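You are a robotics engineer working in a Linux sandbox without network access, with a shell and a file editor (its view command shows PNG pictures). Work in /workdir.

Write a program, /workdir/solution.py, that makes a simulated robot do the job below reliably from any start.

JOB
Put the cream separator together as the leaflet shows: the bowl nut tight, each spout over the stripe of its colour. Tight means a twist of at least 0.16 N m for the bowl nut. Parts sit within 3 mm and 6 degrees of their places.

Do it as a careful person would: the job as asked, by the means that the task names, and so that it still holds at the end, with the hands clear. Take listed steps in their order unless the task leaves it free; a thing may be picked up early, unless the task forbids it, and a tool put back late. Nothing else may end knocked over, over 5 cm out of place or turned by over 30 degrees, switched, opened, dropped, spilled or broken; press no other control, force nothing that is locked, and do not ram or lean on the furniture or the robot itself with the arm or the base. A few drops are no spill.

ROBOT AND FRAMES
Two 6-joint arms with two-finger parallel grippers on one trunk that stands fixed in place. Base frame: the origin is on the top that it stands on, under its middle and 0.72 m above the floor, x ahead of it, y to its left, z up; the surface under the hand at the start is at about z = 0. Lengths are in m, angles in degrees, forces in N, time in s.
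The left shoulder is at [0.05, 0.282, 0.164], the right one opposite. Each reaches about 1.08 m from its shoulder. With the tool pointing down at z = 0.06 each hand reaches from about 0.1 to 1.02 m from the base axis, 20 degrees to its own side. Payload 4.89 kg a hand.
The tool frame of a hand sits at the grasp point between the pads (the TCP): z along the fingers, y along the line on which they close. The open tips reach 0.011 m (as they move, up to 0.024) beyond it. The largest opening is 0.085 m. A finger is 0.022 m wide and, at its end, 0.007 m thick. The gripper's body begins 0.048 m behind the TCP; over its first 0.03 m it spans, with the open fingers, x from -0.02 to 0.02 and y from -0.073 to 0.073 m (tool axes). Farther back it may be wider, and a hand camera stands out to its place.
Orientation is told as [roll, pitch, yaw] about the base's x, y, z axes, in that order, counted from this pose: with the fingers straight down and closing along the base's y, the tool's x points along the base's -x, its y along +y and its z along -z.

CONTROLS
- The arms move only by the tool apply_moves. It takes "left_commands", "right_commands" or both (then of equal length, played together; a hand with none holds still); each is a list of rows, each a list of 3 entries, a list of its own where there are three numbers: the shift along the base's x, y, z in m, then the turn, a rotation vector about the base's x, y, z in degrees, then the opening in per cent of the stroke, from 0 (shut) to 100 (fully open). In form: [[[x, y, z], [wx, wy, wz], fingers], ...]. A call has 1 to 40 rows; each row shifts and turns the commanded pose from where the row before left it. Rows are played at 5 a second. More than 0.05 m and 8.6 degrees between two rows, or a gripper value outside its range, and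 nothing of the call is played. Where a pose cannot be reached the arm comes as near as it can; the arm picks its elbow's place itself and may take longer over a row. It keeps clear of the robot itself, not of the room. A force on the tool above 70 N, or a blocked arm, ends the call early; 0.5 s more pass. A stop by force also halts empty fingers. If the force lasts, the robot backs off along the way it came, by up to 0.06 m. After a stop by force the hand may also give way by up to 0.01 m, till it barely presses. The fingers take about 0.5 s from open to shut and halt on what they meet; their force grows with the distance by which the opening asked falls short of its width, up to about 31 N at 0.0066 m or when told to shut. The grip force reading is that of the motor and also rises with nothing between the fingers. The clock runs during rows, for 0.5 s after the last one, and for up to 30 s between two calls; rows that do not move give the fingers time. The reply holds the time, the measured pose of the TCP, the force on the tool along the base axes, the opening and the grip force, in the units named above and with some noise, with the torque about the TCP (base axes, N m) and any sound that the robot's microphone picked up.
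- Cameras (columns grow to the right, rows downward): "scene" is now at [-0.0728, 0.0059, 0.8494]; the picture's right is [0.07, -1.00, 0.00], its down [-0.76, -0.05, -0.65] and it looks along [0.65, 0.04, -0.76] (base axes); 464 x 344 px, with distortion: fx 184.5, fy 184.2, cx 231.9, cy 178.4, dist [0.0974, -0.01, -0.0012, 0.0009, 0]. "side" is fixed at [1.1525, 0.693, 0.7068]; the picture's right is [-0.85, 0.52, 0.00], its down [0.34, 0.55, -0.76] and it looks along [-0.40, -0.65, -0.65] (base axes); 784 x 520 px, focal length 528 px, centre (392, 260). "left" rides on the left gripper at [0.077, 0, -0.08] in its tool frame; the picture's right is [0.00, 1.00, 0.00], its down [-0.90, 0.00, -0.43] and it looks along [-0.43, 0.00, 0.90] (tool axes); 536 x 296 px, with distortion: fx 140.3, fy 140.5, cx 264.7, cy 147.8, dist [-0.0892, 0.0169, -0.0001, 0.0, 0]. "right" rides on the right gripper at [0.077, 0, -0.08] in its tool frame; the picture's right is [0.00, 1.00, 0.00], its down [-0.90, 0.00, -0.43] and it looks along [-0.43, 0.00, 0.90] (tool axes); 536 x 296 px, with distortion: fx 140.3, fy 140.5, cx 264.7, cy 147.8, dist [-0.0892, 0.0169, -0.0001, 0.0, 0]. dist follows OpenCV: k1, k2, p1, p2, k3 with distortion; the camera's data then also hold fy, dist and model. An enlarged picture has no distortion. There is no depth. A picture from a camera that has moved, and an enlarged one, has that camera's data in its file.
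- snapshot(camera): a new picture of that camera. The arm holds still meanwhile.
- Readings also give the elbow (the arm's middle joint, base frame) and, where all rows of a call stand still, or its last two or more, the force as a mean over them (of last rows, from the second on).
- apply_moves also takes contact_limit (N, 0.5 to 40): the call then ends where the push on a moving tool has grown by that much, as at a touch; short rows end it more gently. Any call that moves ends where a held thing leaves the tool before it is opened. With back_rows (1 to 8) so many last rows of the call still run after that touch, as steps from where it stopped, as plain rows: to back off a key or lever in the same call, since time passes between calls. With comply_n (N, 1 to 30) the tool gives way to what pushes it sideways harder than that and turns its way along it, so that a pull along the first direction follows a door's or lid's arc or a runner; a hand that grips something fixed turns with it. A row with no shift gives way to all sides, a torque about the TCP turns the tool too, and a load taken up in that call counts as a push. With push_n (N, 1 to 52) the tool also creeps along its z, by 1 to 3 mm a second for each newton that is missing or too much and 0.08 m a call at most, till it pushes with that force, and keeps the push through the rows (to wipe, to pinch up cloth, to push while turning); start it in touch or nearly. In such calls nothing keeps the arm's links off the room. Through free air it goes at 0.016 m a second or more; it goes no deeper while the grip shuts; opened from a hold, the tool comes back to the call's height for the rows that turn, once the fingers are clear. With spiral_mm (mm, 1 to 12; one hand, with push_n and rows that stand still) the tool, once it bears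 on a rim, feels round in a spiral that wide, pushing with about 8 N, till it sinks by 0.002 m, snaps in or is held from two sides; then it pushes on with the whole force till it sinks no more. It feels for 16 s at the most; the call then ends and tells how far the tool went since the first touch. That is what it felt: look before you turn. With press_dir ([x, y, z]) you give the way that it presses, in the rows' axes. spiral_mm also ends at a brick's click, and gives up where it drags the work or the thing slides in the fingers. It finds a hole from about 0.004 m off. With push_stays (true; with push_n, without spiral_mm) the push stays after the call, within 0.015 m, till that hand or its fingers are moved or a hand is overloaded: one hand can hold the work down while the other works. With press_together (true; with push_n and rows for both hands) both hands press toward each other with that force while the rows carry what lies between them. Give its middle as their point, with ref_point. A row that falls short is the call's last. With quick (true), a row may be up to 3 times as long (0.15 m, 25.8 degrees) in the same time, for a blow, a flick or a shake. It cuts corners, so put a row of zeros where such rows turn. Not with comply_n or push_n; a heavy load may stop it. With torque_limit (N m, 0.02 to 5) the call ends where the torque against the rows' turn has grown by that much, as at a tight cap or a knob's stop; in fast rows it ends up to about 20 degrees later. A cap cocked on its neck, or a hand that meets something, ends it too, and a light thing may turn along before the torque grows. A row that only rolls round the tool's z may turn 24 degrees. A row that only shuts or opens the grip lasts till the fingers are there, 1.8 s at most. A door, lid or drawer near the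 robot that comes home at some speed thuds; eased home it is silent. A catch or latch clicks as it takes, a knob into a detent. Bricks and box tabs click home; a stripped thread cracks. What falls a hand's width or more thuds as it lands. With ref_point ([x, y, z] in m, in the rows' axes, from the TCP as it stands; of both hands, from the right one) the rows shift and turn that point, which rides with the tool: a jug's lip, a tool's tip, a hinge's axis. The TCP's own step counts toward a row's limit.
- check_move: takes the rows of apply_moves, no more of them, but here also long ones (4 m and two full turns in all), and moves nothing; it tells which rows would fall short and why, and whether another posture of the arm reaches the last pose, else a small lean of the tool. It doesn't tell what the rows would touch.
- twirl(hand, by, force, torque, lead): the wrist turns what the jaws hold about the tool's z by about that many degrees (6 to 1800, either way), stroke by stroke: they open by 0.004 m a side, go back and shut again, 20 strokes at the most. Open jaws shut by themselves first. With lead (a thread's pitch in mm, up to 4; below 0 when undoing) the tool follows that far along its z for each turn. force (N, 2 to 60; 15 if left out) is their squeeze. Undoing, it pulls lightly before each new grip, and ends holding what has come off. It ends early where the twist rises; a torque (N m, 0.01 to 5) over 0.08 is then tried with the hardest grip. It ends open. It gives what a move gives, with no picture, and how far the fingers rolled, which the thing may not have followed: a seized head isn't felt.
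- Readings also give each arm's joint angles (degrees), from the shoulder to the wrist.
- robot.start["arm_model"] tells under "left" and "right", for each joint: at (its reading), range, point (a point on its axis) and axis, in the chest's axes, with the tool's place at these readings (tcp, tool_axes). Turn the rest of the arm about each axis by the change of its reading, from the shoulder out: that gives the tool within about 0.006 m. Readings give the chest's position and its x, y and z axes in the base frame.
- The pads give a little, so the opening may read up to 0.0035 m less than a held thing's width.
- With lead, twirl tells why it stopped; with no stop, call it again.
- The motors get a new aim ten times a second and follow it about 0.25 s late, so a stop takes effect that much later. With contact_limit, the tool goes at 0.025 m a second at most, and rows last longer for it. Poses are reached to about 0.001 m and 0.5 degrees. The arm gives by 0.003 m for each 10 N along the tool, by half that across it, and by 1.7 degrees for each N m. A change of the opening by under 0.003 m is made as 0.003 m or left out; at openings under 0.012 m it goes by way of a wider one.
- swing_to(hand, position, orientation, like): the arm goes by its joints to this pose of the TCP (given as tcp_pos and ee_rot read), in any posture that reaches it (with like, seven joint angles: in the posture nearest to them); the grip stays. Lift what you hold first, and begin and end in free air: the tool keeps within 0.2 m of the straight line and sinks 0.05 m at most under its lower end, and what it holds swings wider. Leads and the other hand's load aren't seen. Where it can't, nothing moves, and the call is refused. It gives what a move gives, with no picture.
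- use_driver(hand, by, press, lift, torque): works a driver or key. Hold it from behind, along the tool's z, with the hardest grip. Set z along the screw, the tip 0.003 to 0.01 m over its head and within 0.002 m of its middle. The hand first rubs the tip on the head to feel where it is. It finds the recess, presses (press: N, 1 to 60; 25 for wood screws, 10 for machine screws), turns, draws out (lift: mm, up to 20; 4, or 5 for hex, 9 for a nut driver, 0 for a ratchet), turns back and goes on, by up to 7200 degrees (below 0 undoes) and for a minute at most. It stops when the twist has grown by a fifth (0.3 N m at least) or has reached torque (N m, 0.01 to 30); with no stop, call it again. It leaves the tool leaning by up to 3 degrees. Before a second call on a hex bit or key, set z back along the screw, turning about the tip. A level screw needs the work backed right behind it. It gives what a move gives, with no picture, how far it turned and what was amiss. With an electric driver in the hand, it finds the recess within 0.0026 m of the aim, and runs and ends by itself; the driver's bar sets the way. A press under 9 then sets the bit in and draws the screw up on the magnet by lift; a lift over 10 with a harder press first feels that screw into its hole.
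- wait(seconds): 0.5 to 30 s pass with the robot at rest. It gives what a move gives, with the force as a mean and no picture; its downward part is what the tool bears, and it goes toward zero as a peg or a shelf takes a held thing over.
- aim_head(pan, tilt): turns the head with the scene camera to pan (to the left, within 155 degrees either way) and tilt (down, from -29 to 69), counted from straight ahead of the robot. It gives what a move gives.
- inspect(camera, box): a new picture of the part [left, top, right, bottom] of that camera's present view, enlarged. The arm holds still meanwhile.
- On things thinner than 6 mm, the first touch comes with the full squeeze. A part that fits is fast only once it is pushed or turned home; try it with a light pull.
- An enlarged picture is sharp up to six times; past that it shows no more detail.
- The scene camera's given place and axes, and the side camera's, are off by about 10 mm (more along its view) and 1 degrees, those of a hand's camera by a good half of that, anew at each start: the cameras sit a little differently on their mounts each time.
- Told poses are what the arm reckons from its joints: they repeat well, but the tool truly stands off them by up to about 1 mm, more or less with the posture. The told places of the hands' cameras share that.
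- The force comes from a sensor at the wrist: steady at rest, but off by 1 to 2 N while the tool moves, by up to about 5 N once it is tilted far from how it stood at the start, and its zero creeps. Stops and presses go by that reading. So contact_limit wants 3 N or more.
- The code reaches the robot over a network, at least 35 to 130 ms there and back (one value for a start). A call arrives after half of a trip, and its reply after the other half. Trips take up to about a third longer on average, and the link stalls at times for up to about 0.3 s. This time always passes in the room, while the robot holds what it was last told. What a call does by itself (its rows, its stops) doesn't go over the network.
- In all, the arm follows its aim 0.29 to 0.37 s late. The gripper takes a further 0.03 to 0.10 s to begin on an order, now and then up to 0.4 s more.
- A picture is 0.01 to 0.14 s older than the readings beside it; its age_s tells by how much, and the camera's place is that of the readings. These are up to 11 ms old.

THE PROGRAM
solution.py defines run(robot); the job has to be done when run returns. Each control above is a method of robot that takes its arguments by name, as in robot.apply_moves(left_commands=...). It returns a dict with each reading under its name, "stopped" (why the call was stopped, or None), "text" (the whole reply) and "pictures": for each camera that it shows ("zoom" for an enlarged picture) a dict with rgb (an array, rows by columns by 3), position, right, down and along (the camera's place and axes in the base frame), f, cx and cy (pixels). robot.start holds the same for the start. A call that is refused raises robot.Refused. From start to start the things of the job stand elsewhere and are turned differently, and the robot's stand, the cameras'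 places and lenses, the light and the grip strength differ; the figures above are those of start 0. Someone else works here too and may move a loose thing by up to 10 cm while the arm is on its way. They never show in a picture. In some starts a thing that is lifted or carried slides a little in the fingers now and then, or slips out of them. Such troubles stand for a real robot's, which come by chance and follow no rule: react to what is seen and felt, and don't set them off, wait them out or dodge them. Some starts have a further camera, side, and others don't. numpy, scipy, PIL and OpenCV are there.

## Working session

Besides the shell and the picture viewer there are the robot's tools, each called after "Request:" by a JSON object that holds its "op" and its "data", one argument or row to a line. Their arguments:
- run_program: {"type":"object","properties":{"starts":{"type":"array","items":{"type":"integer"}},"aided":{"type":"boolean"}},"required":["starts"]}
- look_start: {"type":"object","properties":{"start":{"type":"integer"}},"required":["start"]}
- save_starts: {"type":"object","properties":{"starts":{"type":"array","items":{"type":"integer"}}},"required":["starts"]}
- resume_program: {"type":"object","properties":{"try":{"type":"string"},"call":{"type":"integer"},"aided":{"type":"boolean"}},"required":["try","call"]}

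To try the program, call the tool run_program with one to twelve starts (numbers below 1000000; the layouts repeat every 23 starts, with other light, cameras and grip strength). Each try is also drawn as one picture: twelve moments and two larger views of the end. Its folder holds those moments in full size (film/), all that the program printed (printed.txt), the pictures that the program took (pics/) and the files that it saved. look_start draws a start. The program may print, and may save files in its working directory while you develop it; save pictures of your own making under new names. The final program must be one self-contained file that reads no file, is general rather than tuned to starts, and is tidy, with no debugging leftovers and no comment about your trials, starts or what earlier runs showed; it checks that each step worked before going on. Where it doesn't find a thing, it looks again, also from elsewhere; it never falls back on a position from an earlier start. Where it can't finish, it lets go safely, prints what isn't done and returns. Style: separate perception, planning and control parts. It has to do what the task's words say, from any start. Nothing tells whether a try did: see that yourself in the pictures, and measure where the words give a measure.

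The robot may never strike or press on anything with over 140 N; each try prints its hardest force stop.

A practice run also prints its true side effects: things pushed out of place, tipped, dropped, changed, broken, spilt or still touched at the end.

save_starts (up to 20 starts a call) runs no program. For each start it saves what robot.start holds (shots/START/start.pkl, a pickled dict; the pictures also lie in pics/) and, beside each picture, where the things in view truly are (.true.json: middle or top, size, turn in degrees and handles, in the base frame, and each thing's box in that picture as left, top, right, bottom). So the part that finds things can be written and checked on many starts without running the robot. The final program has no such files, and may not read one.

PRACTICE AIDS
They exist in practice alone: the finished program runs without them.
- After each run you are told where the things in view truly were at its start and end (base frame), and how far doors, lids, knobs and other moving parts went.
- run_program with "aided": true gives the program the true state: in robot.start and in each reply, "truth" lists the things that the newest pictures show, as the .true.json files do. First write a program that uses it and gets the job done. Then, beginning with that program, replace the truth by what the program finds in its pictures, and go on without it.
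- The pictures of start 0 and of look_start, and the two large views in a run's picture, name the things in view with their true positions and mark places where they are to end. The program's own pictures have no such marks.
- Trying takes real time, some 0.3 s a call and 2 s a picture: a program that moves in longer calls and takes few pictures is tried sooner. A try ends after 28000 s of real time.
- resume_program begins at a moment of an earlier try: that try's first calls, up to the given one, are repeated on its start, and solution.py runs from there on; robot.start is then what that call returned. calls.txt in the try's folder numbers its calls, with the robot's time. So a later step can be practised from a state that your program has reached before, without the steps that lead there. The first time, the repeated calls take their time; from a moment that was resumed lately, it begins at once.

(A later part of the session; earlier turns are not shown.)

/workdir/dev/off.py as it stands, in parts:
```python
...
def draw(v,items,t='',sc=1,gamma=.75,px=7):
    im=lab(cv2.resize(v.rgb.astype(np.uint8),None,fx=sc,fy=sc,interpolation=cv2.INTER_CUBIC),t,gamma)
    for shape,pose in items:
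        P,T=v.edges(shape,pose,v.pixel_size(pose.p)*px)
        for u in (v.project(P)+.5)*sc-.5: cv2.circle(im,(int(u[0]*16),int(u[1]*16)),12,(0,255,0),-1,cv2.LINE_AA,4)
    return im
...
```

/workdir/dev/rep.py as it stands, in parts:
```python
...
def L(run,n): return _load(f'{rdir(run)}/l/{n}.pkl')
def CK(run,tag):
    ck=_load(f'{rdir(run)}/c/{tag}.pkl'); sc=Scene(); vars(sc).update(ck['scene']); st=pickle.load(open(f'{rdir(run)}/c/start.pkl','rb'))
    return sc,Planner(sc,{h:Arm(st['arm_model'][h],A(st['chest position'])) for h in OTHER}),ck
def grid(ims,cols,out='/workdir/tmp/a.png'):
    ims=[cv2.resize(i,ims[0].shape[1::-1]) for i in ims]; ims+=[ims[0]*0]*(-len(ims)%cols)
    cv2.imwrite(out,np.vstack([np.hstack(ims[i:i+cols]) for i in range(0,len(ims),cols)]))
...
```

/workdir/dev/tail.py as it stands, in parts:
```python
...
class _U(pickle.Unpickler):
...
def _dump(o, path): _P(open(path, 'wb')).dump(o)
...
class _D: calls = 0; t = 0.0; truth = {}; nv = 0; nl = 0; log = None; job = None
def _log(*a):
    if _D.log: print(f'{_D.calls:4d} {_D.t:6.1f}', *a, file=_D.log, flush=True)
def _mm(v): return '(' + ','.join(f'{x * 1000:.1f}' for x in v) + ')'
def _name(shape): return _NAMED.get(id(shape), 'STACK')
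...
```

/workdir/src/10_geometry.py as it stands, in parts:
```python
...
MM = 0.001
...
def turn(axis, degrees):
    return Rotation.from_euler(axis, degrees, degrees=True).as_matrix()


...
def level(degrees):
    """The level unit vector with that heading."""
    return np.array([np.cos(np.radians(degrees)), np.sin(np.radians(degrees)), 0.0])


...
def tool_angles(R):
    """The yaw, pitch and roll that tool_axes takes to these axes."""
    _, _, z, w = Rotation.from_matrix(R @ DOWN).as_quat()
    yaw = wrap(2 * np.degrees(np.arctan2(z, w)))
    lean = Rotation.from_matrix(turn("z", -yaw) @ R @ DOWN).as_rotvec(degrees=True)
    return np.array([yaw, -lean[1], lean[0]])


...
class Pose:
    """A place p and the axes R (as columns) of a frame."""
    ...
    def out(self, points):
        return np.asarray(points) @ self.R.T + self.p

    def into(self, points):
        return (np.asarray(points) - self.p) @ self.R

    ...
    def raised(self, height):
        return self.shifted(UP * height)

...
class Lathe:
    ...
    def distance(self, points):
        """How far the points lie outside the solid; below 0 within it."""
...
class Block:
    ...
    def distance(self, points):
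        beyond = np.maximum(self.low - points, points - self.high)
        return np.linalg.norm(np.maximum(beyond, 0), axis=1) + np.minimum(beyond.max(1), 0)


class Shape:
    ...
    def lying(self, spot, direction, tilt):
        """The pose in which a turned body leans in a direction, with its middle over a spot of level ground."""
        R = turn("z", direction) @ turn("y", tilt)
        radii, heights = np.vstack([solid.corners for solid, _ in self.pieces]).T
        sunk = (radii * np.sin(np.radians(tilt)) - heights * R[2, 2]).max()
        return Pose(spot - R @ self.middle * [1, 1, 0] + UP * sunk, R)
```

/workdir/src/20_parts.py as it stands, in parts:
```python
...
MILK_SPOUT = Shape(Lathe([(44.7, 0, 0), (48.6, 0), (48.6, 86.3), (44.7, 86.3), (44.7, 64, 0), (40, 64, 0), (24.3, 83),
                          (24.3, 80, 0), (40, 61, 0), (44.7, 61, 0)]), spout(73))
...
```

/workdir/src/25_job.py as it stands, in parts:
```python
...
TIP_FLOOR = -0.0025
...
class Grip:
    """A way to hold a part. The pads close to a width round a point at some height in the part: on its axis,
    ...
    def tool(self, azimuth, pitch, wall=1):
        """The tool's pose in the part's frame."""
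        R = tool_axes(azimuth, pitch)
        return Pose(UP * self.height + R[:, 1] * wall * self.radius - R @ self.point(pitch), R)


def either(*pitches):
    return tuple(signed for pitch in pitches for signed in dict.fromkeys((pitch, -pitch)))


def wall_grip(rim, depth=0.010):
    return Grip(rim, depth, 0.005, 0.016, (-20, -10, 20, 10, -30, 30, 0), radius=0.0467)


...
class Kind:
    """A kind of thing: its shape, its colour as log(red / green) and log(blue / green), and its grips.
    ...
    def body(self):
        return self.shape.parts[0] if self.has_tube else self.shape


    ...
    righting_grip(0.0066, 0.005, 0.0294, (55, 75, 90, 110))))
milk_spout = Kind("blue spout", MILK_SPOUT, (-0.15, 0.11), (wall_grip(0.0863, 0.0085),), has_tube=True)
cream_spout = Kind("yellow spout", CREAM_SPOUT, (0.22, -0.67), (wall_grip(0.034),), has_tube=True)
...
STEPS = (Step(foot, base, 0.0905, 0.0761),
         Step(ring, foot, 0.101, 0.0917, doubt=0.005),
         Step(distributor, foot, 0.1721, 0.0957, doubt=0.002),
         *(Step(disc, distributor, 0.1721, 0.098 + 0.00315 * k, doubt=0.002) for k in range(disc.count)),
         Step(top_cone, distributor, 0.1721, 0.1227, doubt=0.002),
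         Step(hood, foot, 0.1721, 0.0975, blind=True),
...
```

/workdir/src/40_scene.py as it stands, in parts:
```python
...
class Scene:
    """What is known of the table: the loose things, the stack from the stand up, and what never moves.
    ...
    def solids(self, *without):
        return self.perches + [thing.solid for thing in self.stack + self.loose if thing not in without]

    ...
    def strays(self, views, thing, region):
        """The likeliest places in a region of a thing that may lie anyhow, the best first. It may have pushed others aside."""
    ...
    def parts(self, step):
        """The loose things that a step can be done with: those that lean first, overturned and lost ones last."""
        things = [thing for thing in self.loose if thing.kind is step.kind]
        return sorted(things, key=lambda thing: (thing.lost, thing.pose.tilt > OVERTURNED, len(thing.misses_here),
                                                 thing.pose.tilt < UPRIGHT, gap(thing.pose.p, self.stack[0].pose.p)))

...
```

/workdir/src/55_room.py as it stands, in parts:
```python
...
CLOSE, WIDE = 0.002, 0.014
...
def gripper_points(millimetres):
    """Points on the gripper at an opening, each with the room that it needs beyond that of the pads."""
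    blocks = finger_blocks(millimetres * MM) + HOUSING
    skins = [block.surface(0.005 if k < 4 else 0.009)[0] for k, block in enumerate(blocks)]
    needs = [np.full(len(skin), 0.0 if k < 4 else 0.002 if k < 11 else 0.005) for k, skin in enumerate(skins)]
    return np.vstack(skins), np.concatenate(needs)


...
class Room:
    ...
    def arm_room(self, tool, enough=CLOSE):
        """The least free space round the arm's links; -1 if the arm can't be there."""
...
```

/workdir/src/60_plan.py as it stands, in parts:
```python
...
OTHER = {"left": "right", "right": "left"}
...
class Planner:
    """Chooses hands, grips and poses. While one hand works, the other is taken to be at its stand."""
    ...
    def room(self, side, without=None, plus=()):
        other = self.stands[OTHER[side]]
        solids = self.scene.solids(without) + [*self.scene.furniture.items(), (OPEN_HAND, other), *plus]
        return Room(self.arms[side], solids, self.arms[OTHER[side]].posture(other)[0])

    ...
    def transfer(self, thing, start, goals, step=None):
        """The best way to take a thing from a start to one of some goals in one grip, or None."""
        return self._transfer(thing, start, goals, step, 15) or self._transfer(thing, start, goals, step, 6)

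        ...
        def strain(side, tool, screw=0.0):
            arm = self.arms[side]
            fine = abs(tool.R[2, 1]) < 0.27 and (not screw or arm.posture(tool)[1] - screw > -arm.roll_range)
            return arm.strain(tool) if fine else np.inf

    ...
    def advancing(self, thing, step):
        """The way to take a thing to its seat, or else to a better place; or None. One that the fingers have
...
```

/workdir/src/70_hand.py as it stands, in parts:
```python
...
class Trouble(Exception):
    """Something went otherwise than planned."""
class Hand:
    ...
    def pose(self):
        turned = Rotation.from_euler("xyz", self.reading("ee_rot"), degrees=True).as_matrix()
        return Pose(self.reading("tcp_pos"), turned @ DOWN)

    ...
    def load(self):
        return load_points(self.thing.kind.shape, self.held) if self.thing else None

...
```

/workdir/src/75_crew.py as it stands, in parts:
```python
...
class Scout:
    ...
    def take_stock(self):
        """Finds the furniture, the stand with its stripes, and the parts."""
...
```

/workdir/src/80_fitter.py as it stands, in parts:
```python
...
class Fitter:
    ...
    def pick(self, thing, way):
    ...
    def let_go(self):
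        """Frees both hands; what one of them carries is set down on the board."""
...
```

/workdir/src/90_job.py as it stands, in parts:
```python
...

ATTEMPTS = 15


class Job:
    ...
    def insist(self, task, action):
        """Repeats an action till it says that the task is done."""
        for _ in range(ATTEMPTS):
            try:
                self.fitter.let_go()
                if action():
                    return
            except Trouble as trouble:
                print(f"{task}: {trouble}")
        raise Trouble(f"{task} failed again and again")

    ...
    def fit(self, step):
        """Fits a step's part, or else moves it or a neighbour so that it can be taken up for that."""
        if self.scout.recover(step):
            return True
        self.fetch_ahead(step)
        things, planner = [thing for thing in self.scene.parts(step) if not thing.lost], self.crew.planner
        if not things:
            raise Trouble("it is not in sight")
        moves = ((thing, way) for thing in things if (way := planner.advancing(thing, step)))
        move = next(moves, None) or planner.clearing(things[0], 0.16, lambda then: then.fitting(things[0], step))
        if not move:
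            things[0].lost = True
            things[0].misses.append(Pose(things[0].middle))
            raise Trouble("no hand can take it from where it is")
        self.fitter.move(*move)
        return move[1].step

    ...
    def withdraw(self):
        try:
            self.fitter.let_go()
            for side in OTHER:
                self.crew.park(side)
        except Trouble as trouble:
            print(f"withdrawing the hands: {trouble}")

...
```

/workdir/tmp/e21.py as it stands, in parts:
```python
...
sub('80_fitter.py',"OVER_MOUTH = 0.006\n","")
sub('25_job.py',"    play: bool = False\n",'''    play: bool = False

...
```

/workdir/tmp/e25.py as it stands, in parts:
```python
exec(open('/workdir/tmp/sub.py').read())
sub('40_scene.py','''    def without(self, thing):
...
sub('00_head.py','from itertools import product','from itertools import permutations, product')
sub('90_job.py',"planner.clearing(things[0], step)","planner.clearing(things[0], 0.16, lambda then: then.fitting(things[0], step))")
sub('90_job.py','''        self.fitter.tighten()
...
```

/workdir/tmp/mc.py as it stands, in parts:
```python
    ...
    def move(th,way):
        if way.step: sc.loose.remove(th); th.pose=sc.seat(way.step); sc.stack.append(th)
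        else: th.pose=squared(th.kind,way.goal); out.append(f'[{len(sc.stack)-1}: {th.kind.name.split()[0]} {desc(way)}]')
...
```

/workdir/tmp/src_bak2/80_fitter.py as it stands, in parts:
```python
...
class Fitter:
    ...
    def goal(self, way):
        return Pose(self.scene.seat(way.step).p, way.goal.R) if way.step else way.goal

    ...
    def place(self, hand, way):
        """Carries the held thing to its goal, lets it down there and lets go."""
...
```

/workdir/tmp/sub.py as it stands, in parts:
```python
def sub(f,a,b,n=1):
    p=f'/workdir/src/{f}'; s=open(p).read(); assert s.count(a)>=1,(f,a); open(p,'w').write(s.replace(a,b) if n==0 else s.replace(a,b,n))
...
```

View /workdir/runs/034_start105/film.png

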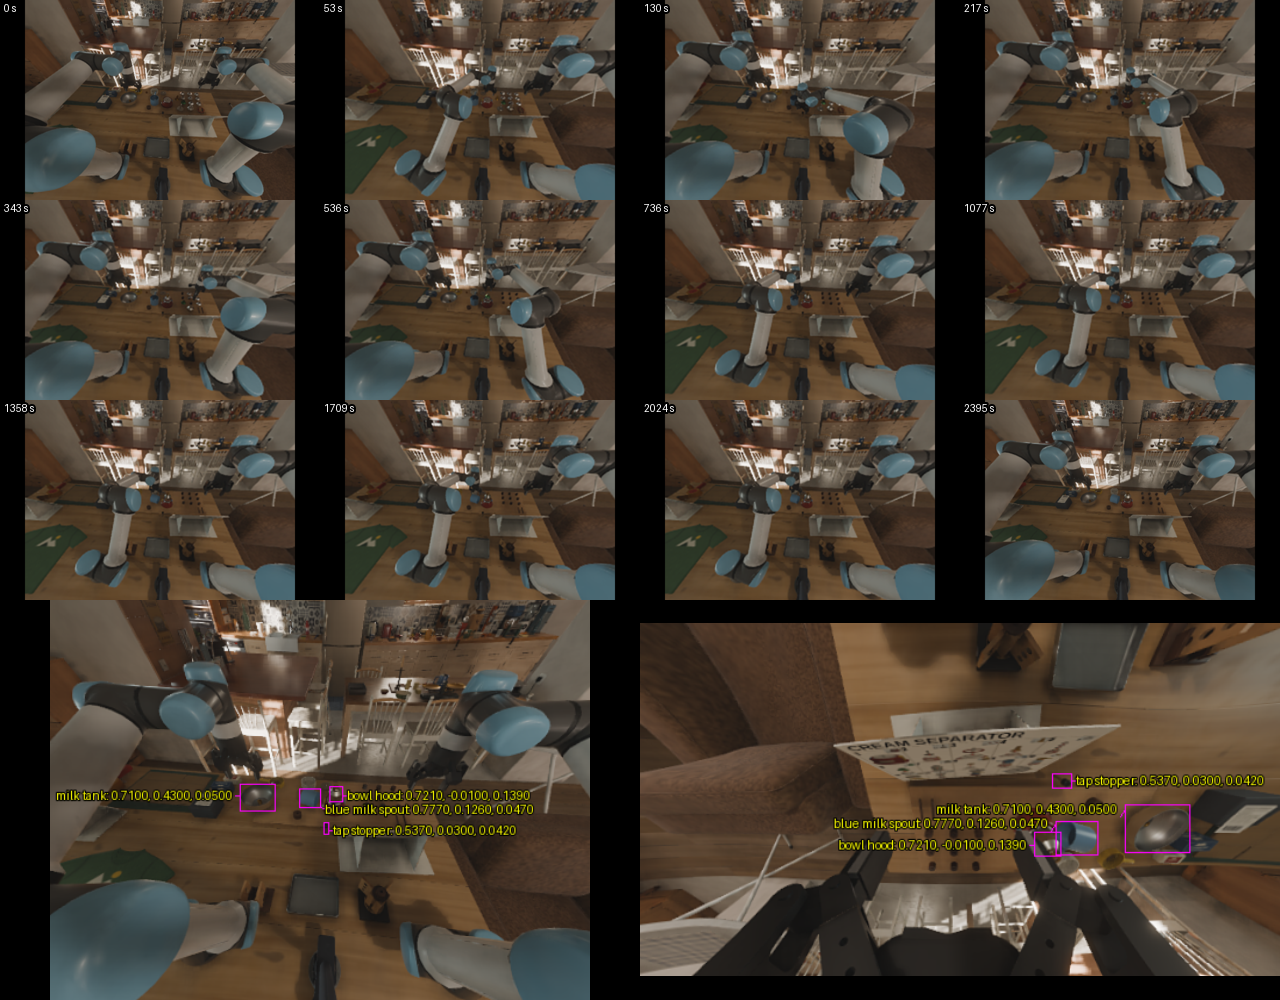

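```bash
cd /workdir; cat src/20_parts.py; grep -n "def lying" -A14 src/10_geometry.py; cat tmp/x_slip.py; cat tmp/d4.py tmp/d7.py | head -60; cat tmp/sub.py
```

```text
# --------------------------------------------------------------------------- models: the gripper and the parts

STROKE = 0.0853


def finger_reach(width):
    """How far the finger tips stand out beyond the TCP at an opening."""
    return float(min(0.0241, np.sqrt(0.05715 ** 2 - (width / 2 - 0.0052) ** 2) - 0.0321))


def finger_blocks(width, grown=0.0):
    """Boxes in the tool frame that cover the fingers and the palm; the two pads come first."""
    tip, half = finger_reach(width), width / 2
    one = [((-0.011, half, tip - 0.038), (0.011, half + 0.0075, tip)),
           ((-0.009, half + 0.002, tip - 0.04), (0.009, half + 0.014, tip - 0.013)),
           ((-0.02, half, tip - 0.055), (0.02, half + 0.018, tip - 0.037)),
           ((-0.014, half + 0.018, tip - 0.055), (0.014, half + 0.033, tip - 0.037)),
           ((-0.02, min(half, 0.014), -0.095), (0.02, min(half + 0.055, 0.074), tip - 0.052))]
    boxes = [box for lo, hi in one for box in ((lo, hi), ((lo[0], -hi[1], lo[2]), (hi[0], -lo[1], hi[2])))]
    boxes.append(((-0.022, -0.045, -0.08), (0.022, 0.045, -0.048)))
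    return [Block(np.array(lo) - grown, np.array(hi) + grown) for lo, hi in boxes]


HOUSING = [Block((-0.034, -0.034, -0.125), (0.034, 0.034, -0.082)),
           Block((0.064, -0.018, -0.12), (0.102, 0.018, -0.078)),
           Block((0.034, -0.01, -0.132), (0.07, 0.01, -0.105)),
           Block((-0.058, -0.022, -0.125), (-0.034, 0.022, -0.073))]


def spout(height):
    """The outlet tube of a spout; it points along the part's x."""
    return Lathe([(0, 0), (9.4, 0, 0), (9.4, 70), (6.4, 70), (6.4, 60, 0), (0, 60)]), Pose(
        (0.0475, 0, height * MM), turn("y", 90))


def post(radius, height):
    return Lathe([(0, 0), (radius, 0), (radius, height), (0, height)])


BASE = Shape(Lathe([(0, 0), (70, 0), (70, 10), (62.3, 13.8, 0), (62, 58, 0), (57.5, 66.5, 0), (54, 70.2),
                    (44.4, 70.2, 0), (44.4, 73, 0), (42, 76.3), (4.5, 76.3, 0), (4.5, 85.7, 0), (2.5, 89.7, 0),
                    (0, 90.5)]))
FOOT = Shape(Lathe([(0, 0), (15, 0, 0), (15, 10, 0), (36, 11), (36, 15.6), (29, 15.6, 0), (29, 17.7), (27, 19.7),
                    (5.8, 19.7, 0), (5.8, 80.7), (6, 93, 0), (5, 96), (0, 96)]))
RING = Shape(Lathe([(30, 0), (35.5, 0), (35.5, 4.8), (30, 4.8)]), spacing=0.003)
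DISTRIBUTOR = Shape(Lathe([(6.5, 0, 0), (26, 0), (26, 2), (16.3, 15), (11, 15, 0), (11, 52, 0), (9, 58), (6.5, 58)]))
DISC = Shape(Lathe([(11.6, 16.5), (11.6, 14.5, 0), (26, 0, 0), (29, 0), (29, 2), (16.5, 16.5)]))
TOP_CONE = Shape(Lathe([(26, 0, 0), (29, 0), (29, 2), (16.5, 16.5), (14.8, 16.5, 0), (14.8, 27), (11.6, 27),
                        (11.6, 14.5, 0)]))
HOOD = Shape(Lathe([(33, 0, 0), (35.5, 0), (35.5, 34.5), (19.5, 51.5), (19.5, 62.7), (18.5, 63.7), (6.8, 63.7),
                    (6.8, 60, 0), (17, 60, 0), (17, 50, 0), (33, 33, 0)]))
NUT = Shape(Lathe([(6.3, 0), (14.7, 0), (14.7, 13.2), (6.3, 13.2)]), spacing=0.003)
MILK_SPOUT = Shape(Lathe([(44.7, 0, 0), (48.6, 0), (48.6, 86.3), (44.7, 86.3), (44.7, 64, 0), (40, 64, 0), (24.3, 83),
                          (24.3, 80, 0), (40, 61, 0), (44.7, 61, 0)]), spout(73))
CREAM_SPOUT = Shape(Lathe([(44, 0, 0), (44, 6.4, 0), (48.6, 6.4), (48.6, 34), (44.9, 34), (44.9, 10, 0), (38, 10, 0),
                           (20, 21), (20, 18, 0), (38, 7, 0), (41, 7, 0), (41, 0, 0)]), spout(20))
CHAMBER = Shape(Lathe([(0, 0), (44, 0, 0), (44, 6.6, 0), (48.5, 6.6), (48.5, 44.6), (44.8, 44.6), (44.8, 10.6), (0, 10.6)]))
FLOAT = Shape(Lathe([(0, 0), (39, 0), (39, 10.7), (8, 13.4), (8, 26.5), (5.9, 28.4), (0, 28.4)]))
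TANK = Shape(Lathe([(0, 0), (44, 0, 0), (44, 7, 0), (52, 7, 0), (75, 25, 0), (88, 45, 0), (92.1, 80.5), (88.8, 80.5),
                    (85, 47, 0), (72, 27, 0), (48.5, 10.3), (11.8, 10.3, 0), (11.8, 32.5), (8, 32.5), (5.6, 28, 0),
                    (5.6, 10.2, 0), (0, 10.2)]), spacing=0.005)
STOPPER = Shape(Lathe([(0, 0), (3, 0), (5, 5, 0), (5, 60, 0), (0, 60)]),
                Lathe([(0, 60), (6.5, 60), (11, 65, 0), (11, 80, 0), (8, 83), (0, 83)]), spacing=0.003)
PLANK = Block((-0.146, -0.429, -0.01), (0.24, 0.445, 0))
DRYING_BOARD = Shape(PLANK, spacing=0.1)
HOLDER = Shape(Lathe([(5.9, 0, 0), (24, 0), (24, 28.2), (5.9, 28.2)]))
PEG = Shape(post(13, 28))
RAILS = Shape(Block((-0.04, -0.024, 0), (0.04, -0.016, 0.012)), Block((-0.04, 0.016, 0), (0.04, 0.024, 0.012)))
EASEL_LEAN, EASEL_DEPTH = 29.3, 0.195
LEAFLET = Shape(Block((-0.003, -0.211, 0), (0, 0.211, 0.3)), spacing=0.012)
LEAFLET_ROOM = Shape(Block((-0.008, -0.216, 0), (0.005, 0.216, 0.305)), spacing=0.1)
DASHER = Shape(Lathe([(0, 135), (28, 135, 0), (28, 137), (15, 137, 0), (15, 158.5), (4, 158.5), (4, 137, 0), (0, 137)]))
DASHER_BLADES = Shape(post(58, 143), spacing=0.02)
OPEN_HAND = Shape(*finger_blocks(STROKE), *HOUSING, spacing=0.03)
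TURNING_HAND = Shape(Lathe([(0, -160), (106, -160), (106, -76), (78, -76), (78, -28), (58, -28), (58, -13), (36, -13),
                            (36, 24), (0, 24)]), spacing=0.02)
244:    def lying(self, spot, direction, tilt):
245-        """The pose in which a turned body leans in a direction, with its middle over a spot of level ground."""
246-        R = turn("z", direction) @ turn("y", tilt)
247-        radii, heights = np.vstack([solid.corners for solid, _ in self.pieces]).T
248-        sunk = (radii * np.sin(np.radians(tilt)) - heights * R[2, 2]).max()
249-        return Pose(spot - R @ self.middle * [1, 1, 0] + UP * sunk, R)
def experiment(job):
    import os
    seed = int(os.getcwd().split('start')[-1]); rng = np.random.default_rng(seed)
    pool = [distributor, top_cone, nut, foot, stopper, hood, ring, tin_float, cream_spout, distributor, top_cone, chamber]
    todo = {('disc', int(rng.integers(8))), (pool[seed % 12].name, 0)}
    count = {}; state = dict(arm=None)
    pick0 = Fitter.pick; send0 = Hand.send
    def pick(s, thing, way):
        name = 'disc' if thing.kind is disc else thing.kind.name
        k = count.get(name, 0); count[name] = k + 1
        state['arm'] = None
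        if (name, k) in todo: state['arm'] = 'lift' if rng.random() < .5 else 'carry'; state['n'] = 0
        return pick0(s, thing, way)
    def send(h, poses, **lim):
        if not (h.thing and state['arm']) or lim: return send0(h, poses, **lim)
        lateral = gap(poses[0].p, poses[-1].p) > .03
        if state['arm'] == 'carry' and not lateral: return send0(h, poses, **lim)
        mode, state['arm'] = state['arm'], None
        k = max(1, int(len(poses) * (rng.uniform(.2, .65) if lateral else rng.uniform(.4, .95))))
        send0(h, poses[:k + 1]); at = h.pose; tilt = 0
        if h.thing.kind in (distributor, top_cone, nut, foot, disc) and rng.random() < (.35 if h.thing.kind is disc else .8):
            room = job.crew.planner.room(h.side, h.thing)
            for sgn in rng.permutation([-1, 1]):
                to = Pose(at.p + UP * .02, at.R @ turn('y', sgn * rng.uniform(35, 55)))
                if all(room.clearance(p, h.width, h.load) > .004 for p in h.arm.glide(at, to)):
                    send0(h, [at, *h.arm.glide(at, to)]); tilt = 1; break
        thing, sq = h.thing, h.opening; h.thing = None
        h.opening = h.width + .012; send0(h, [h.pose] * 4); h.opening = sq
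        r = send0(h, [h.pose, *h.arm.glide(h.pose, at.raised(.02 * tilt)), at.raised(.02 * tilt)]); h.thing = thing
        print('INJECT', thing.kind.name, mode, 'tilted' * tilt, f'h{thing.pose.p[2]:.2f} call {_D.calls}'); _log('!!!! INJECT', mode, tilt)
        return r
    Fitter.pick = pick; Hand.send = send
    try: job.assemble()
    except Trouble as trouble: print(f"Giving up: {trouble}")
    except Exception: traceback.print_exc(file=sys.stdout)
    job.withdraw(); job.report(); print(f'dev: {_D.calls} calls, {_D.t:.0f} s, cpu {time.process_time():.0f}')
exec(open('/workdir/tmp/u1.py').read())
for r in ('48','49','50','55','59','63')[int(sys.argv[1])::2]:
  seen=[]; pl0=pickle.load(open(f'runs/025_start{r}/c/start.pkl','rb')); arms={h:Arm(pl0['arm_model'][h],A(pl0['chest position'])) for h in OTHER}; keep=[]
  for n in range(14):
    f=f'runs/025_start{r}/c/drop{n}.pkl'
    if not glob.glob(f): break
    d=_load(f); t=d['truth']; th=d['thing']; kind=th.kind
    sc=Scene(); vars(sc).update(d['scene']); views=d['views']; t0=time.process_time()
    for o in sc.loose:
        for k,p in seen:
            if o is not th and k is o.kind and gap(p.out(k.shape.middle),o.pose.out(k.shape.middle))<.006: o.pose=p
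    fs=sc.strays(views,th,square(th.middle,.14))
    txt=' ; '.join(f's{b.support:.2f} n{b.count} t{b.pose.tilt:.0f}' for b in fs[:3])
    if not fs: print(r,n,kind.name,'NONE'); continue
    b=fs[0]; seen.append((kind,b.pose)); th.pose=b.pose
    keep.append((n,b.pose))
    print(r,n,f'{kind.name[:9]:9s}',txt,t and f"| true {t['tilt']} d{_mm(np.array(t['centre'])-b.pose.out(kind.shape.middle))}",f'{time.process_time()-t0:.0f}s',flush=True)
    _dump((vars(sc),th),f'tmp/dr_{r}_{n}.pkl')
exec(open('/workdir/tmp/u1.py').read())
from collections import Counter
def scene_of(tag):
    f=f'tmp/dr_{tag}.pkl'; r=tag.split('_')[0]; st=pickle.load(open(f'runs/025_start{r}/c/start.pkl','rb')); arms={h:Arm(st['arm_model'][h],A(st['chest position'])) for h in OTHER}
    v,th=_U(open(f,'rb')).load(); sc=Scene(); vars(sc).update(v)
    if th.pose.tilt<4 and th.pose.p[2]<.013: th.pose.p[2]=.01
    step=[s for s in STEPS if s.kind is th.kind][-1]
    sc.loose.remove(th); then=sc.ahead(step); then.loose=[o for o in then.loose if not any(o.kind is s.kind for s in STEPS[:STEPS.index(step)])]+[th]
    return then,th,step,Planner(then,arms)
def why(room,tool,width):
    if room.arm_room(tool)<CLOSE: return 'arm'
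    pts,needs=gripper_points(round(width/MM)); P=tool.out(pts); o=[]
    if (P[:,2]-needs).min()-TIP_FLOOR<CLOSE: o.append('floor')
    for sh,p in room.solids:
        d=sh.distance(p.into(P))-needs
        if d.min()<CLOSE: o.append(_name(sh)[:6]+f'{"F" if needs[d.argmin()]==0 else "L" if needs[d.argmin()]<.003 else "H"}')
    return '+'.join(sorted(set(o))) or 'OK'
if sys.argv[0].endswith('d7.py'):
  for tag in sys.argv[1:]:
    sc,th,step,pl=scene_of(tag); t0=time.time(); w=pl.advancing(th,step); print(tag,th.kind.name,round(th.pose.tilt),np.round(th.middle-sc.stack[0].pose.p,3),desc(w),w and round(w.goal.tilt),f'{time.time()-t0:.0f}s')
    continue
    for cost,grip,pitch,holds in pl.holds(th.kind,None,15):
        c=Counter(why(pl.room(s,th),th.pose*h,grip.opening) for s in OTHER for h in holds if abs((th.pose*h).R[2,1])<.27 and pl.arms[s].strain(th.pose*h)<np.inf)
        if c and (th.pose.tilt<50 and abs(pitch)<35 or th.pose.tilt>50 and abs(pitch)>52): print('   ',pitch,grip.depth,dict(c.most_common(5)), 'OK' in c)
def sub(f,a,b,n=1):
    p=f'/workdir/src/{f}'; s=open(p).read(); assert s.count(a)>=1,(f,a); open(p,'w').write(s.replace(a,b) if n==0 else s.replace(a,b,n))
def cut(f,a,b,new):
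    p=f'/workdir/src/{f}'; s=open(p).read(); i=s.index(a); j=s.index(b,i) if b else len(s); open(p,'w').write(s[:i]+new+s[j:])
```

```bash
cd /workdir; grep -h "strays L" runs/0{23,24,25,26,27,31,32,34}_*/dev.txt | grep -E "spout|chamber|float|tank" | grep -v "blue spout 1[57]v\|blue spout [35]v s0.1" | cut -c1-170 | head -40; cat src/35_fit.py
```

```text
 481  969.2 strays L187 float 3v s0.67 n344 (908.7,-53.4,10.0) tilt 0 ; s0.14 n366 (997.5,88.9,6.4) tilt 16 ; s0.13 n348 (1010.7,46.5,7.9) tilt 17 [5.7s]
 485  985.4 strays L188 float 5v s0.69 n892 (908.7,-53.3,10.0) tilt 0 [1.6s]
 509 1018.7 strays L177 yellow spout 3v s0.81 n738 (808.0,68.6,10.0) tilt 0 ; s0.21 n751 (821.6,83.8,21.2) tilt 12 [25.6s]
 513 1052.4 strays L178 yellow spout 5v s0.80 n1356 (808.1,68.8,10.0) tilt 0 [19.1s]
 456  883.5 strays L170 float chamber 3v s0.85 n653 (897.9,67.0,10.0) tilt 0 ; s0.15 n284 (1057.2,233.1,25.2) tilt 32 [5.5s]
 460  897.4 strays L171 float chamber 5v s0.84 n1579 (897.7,67.1,10.0) tilt 0 [2.5s]
 475  965.7 strays L186 yellow spout 3v s0.67 n795 (868.2,252.7,10.0) tilt 0 ; s0.19 n752 (885.5,265.7,36.2) tilt 35 [14.6s]
 479  988.7 strays L187 yellow spout 5v s0.71 n1473 (868.4,252.4,10.0) tilt 0 [15.0s]
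 541 1033.6 strays L199 milk tank 3v s0.80 n1269 (710.9,196.9,10.0) tilt 0 | true(1.1,0.1,-0.3) tilt 0 [7.9s]
 547 1055.5 strays L200 milk tank 5v s0.71 n2309 (710.9,197.1,10.0) tilt 0 | true(1.1,-0.1,-0.2) tilt 0 [3.8s]
 442  878.9 strays L163 milk tank 3v s0.80 n1184 (707.3,164.4,10.0) tilt 0 | true(0.7,-0.4,-0.2) tilt 0 ; s0.18 n1318 (681.0,181.9,21.8) tilt 16 [7.8s]
 446  894.9 strays L164 milk tank 5v s0.83 n2178 (707.3,164.3,10.0) tilt 0 | true(0.7,-0.3,-0.2) tilt 0 [3.6s]
 654 1264.1 strays L268 yellow spout 3v s0.82 n725 (817.7,202.0,10.0) tilt 0 [16.2s]
 658 1288.6 strays L269 yellow spout 5v s0.84 n1369 (817.6,202.1,10.0) tilt 0 [16.2s]
 694 1371.6 strays L284 float chamber 3v s0.87 n674 (859.5,244.5,10.0) tilt 0 ; s0.22 n300 (1026.7,339.4,22.7) tilt 33 ; s0.16 n424 (1027.4,308.9,22.2) tilt 33 [4.1s]
 698 1383.9 strays L285 float chamber 5v s0.89 n1620 (859.7,244.8,10.0) tilt 0 [1.9s]
 456  877.5 strays L174 yellow spout 3v s0.75 n756 (929.2,171.6,10.0) tilt 0 [15.7s]
 460  902.8 strays L175 yellow spout 5v s0.77 n1463 (929.6,171.4,10.0) tilt 0 [16.5s]
# --------------------------------------------------------------------------- perception: fitting shapes to pictures


@dataclass
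class Fit:
    """Where a shape lies, and the share of its edges that the pictures confirm."""
    pose: Pose
    support: float
    count: int

    @property
    def evidence(self):
        """The support, weighted by how many edge points were in view."""
        return self.support * self.count ** 0.5


def spread(shift, tilt=0.0, yaw=0.0):
    """How far a pose may be off: along three axes in mm, then about them in degrees."""
    return np.concatenate([np.broadcast_to(shift, 3) * MM, np.radians([*np.broadcast_to(tilt, 2), yaw])]) + 1e-7


def edge_terms(view, shape, pose, frame, span, others=()):
    """The normal equations of the small shift and turn, in a frame, that bring the shape's edges onto
    those of the picture; then how many edge points were found, and how many were looked for."""
    spacing = max(3 * view.pixel_size(frame.p), 0.0012)
    points, tangents = view.edges(shape, pose, spacing, others)
    if len(points) < 6:
        return np.zeros((6, 6)), np.zeros(6), 0.0, 0
    offsets, sure, slopes = view.offsets(points, tangents, span + 0.5)
    weights = sure * np.clip(1 - (offsets / span) ** 2, 0, 1) ** 2
    rows = np.hstack([slopes @ frame.R, np.cross(points - frame.p, slopes) @ frame.R])
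    return (rows.T * weights) @ rows, rows.T @ (weights * offsets), weights.sum(), len(points)


def fit(views, shape, pose, leeway, others=(), frame=None, reach=0.002):
    """Moves a shape onto the pictures' edges that lie within some reach of its own. Its leeway counts
    in the frame, if one is given."""
    frame, moved = frame or Pose(pose.out(shape.middle)), np.zeros(6)
    for within in np.geomspace(reach, 0.0005, 3 + int(reach / 0.001)).tolist() + [0.0005]:
        spans = [np.clip(round(2 * within / view.pixel_size(frame.p)) / 2, 2, 20) for view in views]
        terms = [edge_terms(view, shape, pose, frame, span, others) for view, span in zip(views, spans)]
        matrix, pull, found, count = (sum(column) for column in zip(*terms))
        trust = 16 / np.mean(spans) ** 2 * min(1.0, 60 / max(found, 1.0))
        step = np.linalg.solve(trust * matrix + np.diag(leeway ** -2), trust * pull - moved / leeway ** 2)
        moved += step
        pose = frame * Pose(step[:3], spin(step[3:])) * frame.inverse() * pose
    return Fit(pose, found / (count + 4), count)


def scan(views, shape, pose, shifts, step, others=()):
    """How well the pictures agree with the shape at each shift of its pose."""
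    total, count = np.zeros(len(shifts)), 12
    for view in views:
        size = view.pixel_size(pose.out(shape.middle))
        points, tangents = view.edges(shape, pose, max(4 * size, min(shape.radius / 5, 0.012)), others)
        if len(points):
            total += view.agreement(points, tangents, 0.45 * step / size, shifts).sum(1)
            count += len(points)
    return total / count


def lattice(spans, step):
    """Shifts on a grid, within so much to either side along the three axes."""
    return np.array(list(product(*(np.arange(-int(span / step), int(span / step) + 1) * step for span in spans))))


def locate(views, shape, poses, spans, leeway, others=(), frame=None, step=0.001):
    """Fits a shape that lies near one of some poses, within a span along each of the base's axes."""
    if not views:
        return Fit(poses[0], 0.0, 0)
    step = max(step, max(spans) / 10, 1.5 * min(view.pixel_size(poses[0].out(shape.middle)) for view in views))
    shifts = lattice(spans, step)
    scores = [scan(views, shape, pose, shifts, step, others) for pose in poses]
    fits = []
    for k in np.argsort([-score.max() for score in scores])[:3]:
        shift = shifts[scores[k].argmax()]
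        fits.append(fit(views, shape, poses[k].shifted(shift), leeway, others, frame and frame.shifted(shift), 1.3 * step))
    return max(fits, key=lambda found: found.support)


def sweep(views, shape, rests, region, wanted, is_free, ground=None):
    """The likeliest free poses of a shape that lies in a region (a block) in one of the poses of rest.
    These count from the ground, if a function for its height is given."""
    step = float(np.clip(shape.radius / 14, 0.002, 0.004))
    shifts, cell = lattice((10 * step, 10 * step, 0), step * 0.999), 21 * step
    peaks = []
    for x, y in product(*(np.arange(region.low[k] + cell / 2, region.high[k] + cell / 2, cell) for k in (0, 1))):
        near = [view for view in views if view.frames((x, y, rests[0].p[2]), -15)]
        if ground:
            shifts[:, 2] = ground(shifts + (x, y, 0))
        for rest in rests if near else ():
            pose = rest.shifted((x, y, 0))
            scores = scan(near, shape, pose, shifts, step)
            peaks.append((scores.max(), pose.shifted(shifts[scores.argmax()])))
    best = []
    for _, pose in sorted(peaks, key=lambda peak: -peak[0]):
        if len(best) < wanted and all(gap(pose.p, p.p) > 0.012 or angle(pose.axis, p.axis) > 30 for p in best):
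            best += [pose] * is_free(pose)
    return best


def calibrate(views, shape, pose, mount):
    """The camera's true seat on its hand and the shape's pose, from views of it from several sides."""
    leeway = np.concatenate([spread((30, 30, 0.05)), spread(8, 0.8, 0.8)])
    own, moved = [], np.zeros(12)
    for view in views:
        view.mount(mount)
        own.append(locate([view], shape, [pose], (0.03, 0.03, 0.012), spread(20)).pose)
    for span in (2, 4, 3, 2, 2, 1.5):
        matrix, pull = np.diag(leeway ** -2), -moved / leeway ** 2
        for view, seen in zip(views, own):
            terms = edge_terms(view, shape, seen, Pose(seen.p), span)
            R, lever = view.camera.R, np.cross(np.eye(3), seen.p - view.camera.p)
            rows = np.hstack([np.eye(6), -np.block([[R, -lever @ R], [np.zeros((3, 3)), R]])])
            trust = 4 * min(1.0, 60 / max(terms[2], 1.0))
            matrix += trust * rows.T @ terms[0] @ rows
            pull += trust * rows.T @ (terms[1] + terms[0][:, :3] @ (seen.p - pose.p))
        step = np.linalg.solve(matrix, pull)
        moved += step
        pose, mount = pose.shifted(step[:3]), mount * Pose(step[6:9], spin(step[9:]))
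        own = [pose] * len(views)
        for view in views:
            view.mount(mount)
    return mount, posegrep: runs/026_*/dev.txt: No such file or directory
```

```bash
cd /workdir; rm -rf tmp/src_bak9; cp -r src tmp/src_bak9; cat > tmp/e26.py <<'E'
exec(open('/workdir/tmp/sub.py').read())
sub('25_job.py','''milk_spout = Kind("blue spout", MILK_SPOUT, (-0.15, 0.11), (wall_grip(0.0863, 0.0085),), has_tube=True)''',
'''milk_spout = Kind("blue spout", MILK_SPOUT, (-0.15, 0.11), has_tube=True, falls=(90,), leans=(15, 28), grips=(
    wall_grip(0.0863, 0.0085), Grip(0.0863, 0.009, 0.005, 0.016, either(40, 50, 60), radius=0.0467, drop=0.012, fits=False)))''')
E
python3 tmp/e26.py; cat > tmp/i1.py <<'E'
exec(open('/workdir/dev/rep.py').read())
run='034_start105'
_,v,sc,th,region=L(run,157); t=time.process_time()
fs=sc.strays(v,th,region)
for f in fs[:3]: print(f's{f.support:.2f} n{f.count}',_mm(f.pose.p),round(f.pose.tilt,1),_mm(f.pose.out(MILK_SPOUT.middle)),np.round(f.pose.R,2).tolist())
print(time.process_time()-t)
th.pose=fs[0].pose; th.lost=False
_dump((vars(sc),th),'tmp/dr_105_0.pkl')
grid([draw(x,[th.solid],'',1) for x in v],3)
E
python3 tmp/i1.py
```

```text
s0.74 n610 (731.8,94.0,58.9) 90.5 (775.9,124.7,46.1) [[0.88, -0.34, 0.31], [-0.3, 0.11, 0.95], [-0.36, -0.93, -0.01]]
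33.112442199
```

View /workdir/tmp/a.png

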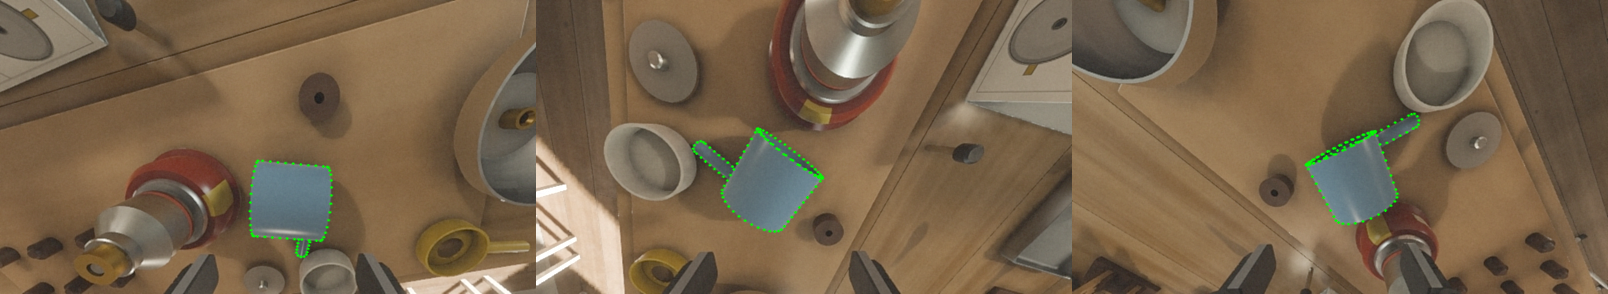

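```bash
cd /workdir; cat > tmp/i2.py <<'E'
exec(open('/workdir/dev/rep.py').read())
from collections import Counter
run='034_start105'
_,pl,ck=CK(run,14)
v,th=_U(open('tmp/dr_105_0.pkl','rb')).load(); sc=Scene(); vars(sc).update(v); pl=Planner(sc,pl.arms)
def desc(w): return w and f"{w.side} {np.round(tool_angles(w.pick.tool.R))}>{np.round(tool_angles(w.place.tool.R))} to {_mm(w.goal.p)} t{w.goal.tilt:.0f} yaw {w.goal.yaw:.0f} drop {w.place.drop:.3f} c{w.pick.cost:.1f},{w.place.cost:.1f}"
def why(room,tool,width):
    if room.arm_room(tool)<CLOSE: return 'arm'
    pts,needs=gripper_points(round(width/MM)); P=tool.out(pts); o=[]
    if (P[:,2]-needs).min()-TIP_FLOOR<CLOSE: o.append('floor')
    for sh,p in room.solids:
        d=sh.distance(p.into(P))-needs
        if d.min()<CLOSE: o.append(_name(sh)[:6]+f'{"F" if needs[d.argmin()]==0 else "L" if needs[d.argmin()]<.003 else "H"}')
    return '+'.join(sorted(set(o))) or 'OK'
if sys.argv[0].endswith('i2.py'):
    t=time.time(); w=pl.advancing(th,STEPS[14]); print(desc(w),time.time()-t)
    for cost,grip,pitch,holds in pl.holds(th.kind,None,15):
        c=Counter(why(pl.room(s,th),th.pose*h,grip.opening) for s in OTHER for h in holds if abs((th.pose*h).R[2,1])<.27 and pl.arms[s].strain(th.pose*h)<np.inf)
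        h=holds[3]; pts,needs=gripper_points(16)
        print('   ',pitch,dict(c.most_common(5)),'own',round(MILK_SPOUT.parts[0].distance(h.out(pts)).min()*1000,1))
E
python3 tmp/i2.py; cat src/55_room.py
```

```text
left [ 80. -59.  18.]>[-6. 30. -0.] to (720.8,-9.5,80.0) t0 yaw -90 drop 0.000 c0.5,0.6 0.7319076061248779
    -20 {'arm': 2} own 0.6
    -20 {'arm': 2} own 0.6
    -10 {'arm': 2} own 1.7
    -10 {'arm': 1} own 1.7
    20 {'arm': 2} own 0.6
    20 {'arm': 2} own 0.6
    10 {'arm': 2} own 1.7
    10 {'arm': 1} own 1.7
    -30 {'arm': 1} own -0.4
    -30 {'arm': 1, 'TANKH': 1} own -0.4
    30 {'arm': 1, 'TANKH': 1} own -0.4
    30 {'arm': 1} own -0.4
    0 {'arm': 2} own 2.1
    0 {} own 2.1
    40 {'TANKH': 1, 'OK': 1} own -0.5
    40 {} own -0.5
    -40 {} own -0.5
    -40 {'TANKH': 2} own -0.5
    50 {'OK': 2} own -0.3
    50 {} own -0.3
    -50 {} own -0.3
    -50 {'TANKH': 2} own -0.3
    60 {'OK': 2} own -0.6
    60 {} own -0.6
    -60 {} own -0.6
    -60 {'TANKH': 1, 'OK': 1} own -0.6
# --------------------------------------------------------------------------- planning: free space

CLOSE, WIDE = 0.002, 0.014
TRAVEL_FLOOR = 0.10


@lru_cache(maxsize=None)
def gripper_points(millimetres):
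    """Points on the gripper at an opening, each with the room that it needs beyond that of the pads."""
    blocks = finger_blocks(millimetres * MM) + HOUSING
    skins = [block.surface(0.005 if k < 4 else 0.009)[0] for k, block in enumerate(blocks)]
    needs = [np.full(len(skin), 0.0 if k < 4 else 0.002 if k < 11 else 0.005) for k, skin in enumerate(skins)]
    return np.vstack(skins), np.concatenate(needs)


def link_balls(links):
    """Balls, as centres and radii, that fill an arm's links."""
    chains = [np.linspace(a, b, int(np.linalg.norm(b - a) / 0.025) + 2) for a, b, _ in links]
    return np.vstack(chains), np.concatenate([np.full(len(chain), link[2]) for chain, link in zip(chains, links)])


def load_points(shape, held):
    """Some points on a shape that is held at a pose in the tool's frame."""
    return held.out(shape.skin[::len(shape.skin) // 500 + 1])


class Room:
    """What one arm has to keep clear of: solids as (shape, pose), the table top and the other arm's links.
    It travels above all that stands loose on the table, since that may have been moved."""

    def __init__(self, arm, solids, other):
        self.arm, self.solids, self.other = arm, solids, link_balls(other)

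    def _clearance(self, points, needs, enough, floor):
        least = min(enough, (points[:, 2] - needs).min() - floor)
        low, high = points.min(0) - needs.max() - enough, points.max(0) + needs.max() + enough
        for shape, pose in self.solids:
            if least < 0:
                break
            middle = pose.out(shape.middle)
            if (middle > low - shape.radius).all() and (middle < high + shape.radius).all():
                inside = pose.into(points)
                reach = (needs + least)[:, None]
                near = ((inside > shape.bounds.low - reach) & (inside < shape.bounds.high + reach)).all(1)
                if near.any():
                    least = min(least, (shape.distance(inside[near]) - needs[near]).min())
        return least

    def arm_room(self, tool, enough=CLOSE):
        """The least free space round the arm's links; -1 if the arm can't be there."""
        links, roll, spare = self.arm.posture(tool)
        if spare < SPARE_REACH or abs(roll) > self.arm.roll_range:
            return -1.0
        centres, radii = link_balls(links)
        apart = np.linalg.norm(centres[:, None] - self.other[0], axis=2) - radii[:, None] - self.other[1]
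        return self._clearance(centres, radii + self.arm.berth, enough, BOARD) if apart.min() > WIDE else -1.0

    def clearance(self, tool, width, load=None, enough=WIDE, floor=TIP_FLOOR):
        """The least free space round the gripper and the points that it carries; -1 if the arm can't be there."""
        if self.arm_room(tool) < CLOSE:
            return -1.0
        points, needs = gripper_points(round(width / MM))
        if load is not None:
            points, needs = np.vstack([points, load]), np.pad(needs, (0, len(load)))
        return self._clearance(tool.out(points), needs, enough, floor)

    def roomy(self, tool, width, load=None, margin=WIDE):
        """Whether the hand can travel through a pose."""
        return self.clearance(tool, width, load, margin, TRAVEL_FLOOR) >= margin

    def hover(self, tool, width, is_good, way=UP):
        """The nearest good pose on a free straight way off a pose, or None."""
        for far in np.arange(0.008, 0.25, 0.008):
            there = tool.shifted(way * far)
            if self.clearance(there, width, None, CLOSE) < CLOSE:
                break
            if far > 0.03 and is_good(there):
                return there
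        return None

    def above(self, tool, widths, load):
        """The lowest pose at or over a pose through which the hand can travel with its fingers at these widths."""
        poses = (tool.raised(rise) for rise in np.arange(0, 0.25, 0.008))
        return next((at for at in poses if all(self.roomy(at, width, load, WIDE - 0.002) for width in widths)), None)

    def passable(self, a, b, width, load):
        """Whether the straight way between two poses is free; its start is taken for granted."""
        path = self.arm.glide(a, b, 0.018, 8.0)
        return all(self.roomy(tool, width, load, WIDE - 0.003) for tool in path[::-4] + path)

    def route(self, a, b, width, load=None):
        """The corners of a short free way from a to b, or None."""
        nodes = [end.raised(rise) for end in (a, b) for rise in (0.04, 0.09, 0.15, 0.23)]
        halfway = self.arm.glide(a, b)
        for tool, (pull, inward), height in product((a, halfway[len(halfway) // 2], b), ((0.08, 0), (0.2, 0), (0.15, 0.12)),
                                                    (0.2, 0.3, 0.42)):
            shift = -level(self.arm.bearing(tool)) * pull - [0, inward * self.arm.outward, 0]
            nodes.append(Pose([*(tool.p + shift)[:2], height], tool.R))
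        if self.passable(a, b, width, load):
            return [b]
        nodes = [b, a] + [node for node in nodes if self.roomy(node, width, load)]
        queue, came = [(0.0, 0.0, 1, 1)], {}
        while queue:
            _, cost, k, last = heapq.heappop(queue)
            if k in came or (k != last and not self.passable(nodes[last], nodes[k], width, load)):
                continue
            came[k] = last
            if k == 0:
                corners = []
                while k != 1:
                    corners, k = [nodes[k], *corners], came[k]
                return corners
            for j in set(range(len(nodes))) - set(came):
                further = cost + np.linalg.norm(nodes[j].p - nodes[k].p) + 0.05
                heapq.heappush(queue, (further + np.linalg.norm(nodes[j].p - b.p), further, j, k))
        return None

    def vantage(self, camera, target, distance, turned, pitch):
        """A free pose of the open hand from which its camera looks down on the target, and a cost for how far it
        has to lean or keep off; or None. The hand is turned so far from the arm's bearing, and pitched to look aslant."""
        bearing = self.arm.bearing(Pose(target, DOWN))
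        for further, (lean, sideways) in product((0, 0.08), [(0, 0), *product((12, 24, 36), (0, -50, 50))]):
            R = spin(level(bearing + sideways - 90) * np.radians(lean)) @ tool_axes(bearing + turned, pitch)
            tool = Pose(target - R @ (turn("y", -15) @ UP * (distance + further) + camera.p), R)
            if self.roomy(tool, STROKE):
                return tool, lean + 500 * further
        return None
```

```bash
cd /workdir; cat > tmp/e27.py <<'E'
exec(open('/workdir/tmp/sub.py').read())
sub('25_job.py','''falls=(90,), leans=(15, 28), grips=(
    wall_grip(0.0863, 0.0085), Grip(0.0863, 0.009, 0.005, 0.016, either(40, 50, 60), radius=0.0467, drop=0.012, fits=False)))''',
'''falls=(90,), grips=(
    wall_grip(0.0863, 0.0085), Grip(0.0863, 0.008, 0.005, 0.016, either(45, 58), radius=0.0467, drop=0.006, fits=False)))''')
sub('90_job.py','ATTEMPTS = 15\n','''ATTEMPTS, SEARCHES = 15, 4


class Unseen(Trouble):
    """A part has been looked for all over the table in vain."""
''')
sub('90_job.py','''        for _ in range(ATTEMPTS):
            try:
                self.fitter.let_go()
                if action():
                    return
            except Trouble as trouble:
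                print(f"{task}: {trouble}")
''','''        attempts = searches = 0
        while attempts < ATTEMPTS and searches < SEARCHES:
            attempts += 1
            try:
                self.fitter.let_go()
                if action():
                    return
            except Trouble as trouble:
                print(f"{task}: {trouble}")
                searches += isinstance(trouble, Unseen)
''')
sub('90_job.py','raise Trouble("it is not in sight")','raise Unseen("it is not in sight")')
E
python3 tmp/e27.py
cat > tmp/x_tip.py <<'E'
def experiment(job):
    import os
    seed = int(os.getcwd().split('start')[-1]); rng = np.random.default_rng(seed)
    global ATTEMPTS; ATTEMPTS = 5
    sc, pl = job.scene, job.crew.planner
    try:
        job.scout.take_stock(); th = next(t for t in sc.loose if t.kind is milk_spout); home = th.pose.p.copy()
        for rnd in range(2):
            way = None
            for k in range(40):
                d = rng.uniform(0, 360); spot = home + level(rng.uniform(0, 360)) * rng.uniform(0, .04) + [0, .02, 0]
                goal = (milk_spout.body.lying(spot, d, 90) * Pose(R=turn('z', rng.choice([-72, 72])))).raised(.001)
                if min(sh.distance(p.into(goal.out(MILK_SPOUT.skin))).min() for sh, p in sc.solids(th)) < .004: continue
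                way = pl.transfer(th, th.pose, [goal])
                if way: break
            if not way: print('no way to tip'); break
            print('TIP', round(d), _mm(spot), 'call', _D.calls); _log('!!!! TIP')
            job.fitter.move(th, way)
            job.insist('fitting the blue spout', lambda: job.fit(STEPS[14]))
            print('seated at call', _D.calls, [(t['centre'], t['tilt'], t['yaw']) for t in _D.truth if 'blue' in t['name']])
            sc.stack.remove(th); sc.loose.append(th)
    except Trouble as trouble: print(f"Giving up: {trouble}")
    except Exception: traceback.print_exc(file=sys.stdout)
    job.withdraw(); print(f'dev: {_D.calls} calls, {_D.t:.0f} s, cpu {time.process_time():.0f}')
E
cat > tmp/i3.py <<'E'
exec(open('/workdir/tmp/i2.py').read())
run=sys.argv[1]; sc,pl,ck=CK(run,14); sc.centre=sc.stack[0].pose.p
th=next(t for t in sc.loose if t.kind is milk_spout); home=th.pose.p.copy(); home[2]=.01; rng=np.random.default_rng(1)
for d in range(0,360,30):
    for k in range(60):
        spot=home+level(rng.uniform(0,360))*rng.uniform(0,.05); p=milk_spout.body.lying(spot,d,90)*Pose(R=turn('z',rng.choice([-70,70])))
        if min(sh.distance(q.into(p.out(MILK_SPOUT.skin))).min() for sh,q in sc.solids(th))>.002: break
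    th.pose=p; t=time.time(); w=pl.advancing(th,STEPS[14]); print(run,d,_mm(spot-home),desc(w),f'{time.time()-t:.0f}s',flush=True)
E
(timeout 100 python3 tmp/i3.py 034_start105 > tmp/o1.txt 2>&1 &  timeout 100 python3 tmp/i3.py 034_start21 > tmp/o2.txt 2>&1; wait); cat tmp/o1.txt tmp/o2.txt
```

```text
034_start21 0 (0.6,-26.9,0.0) None 70s
```

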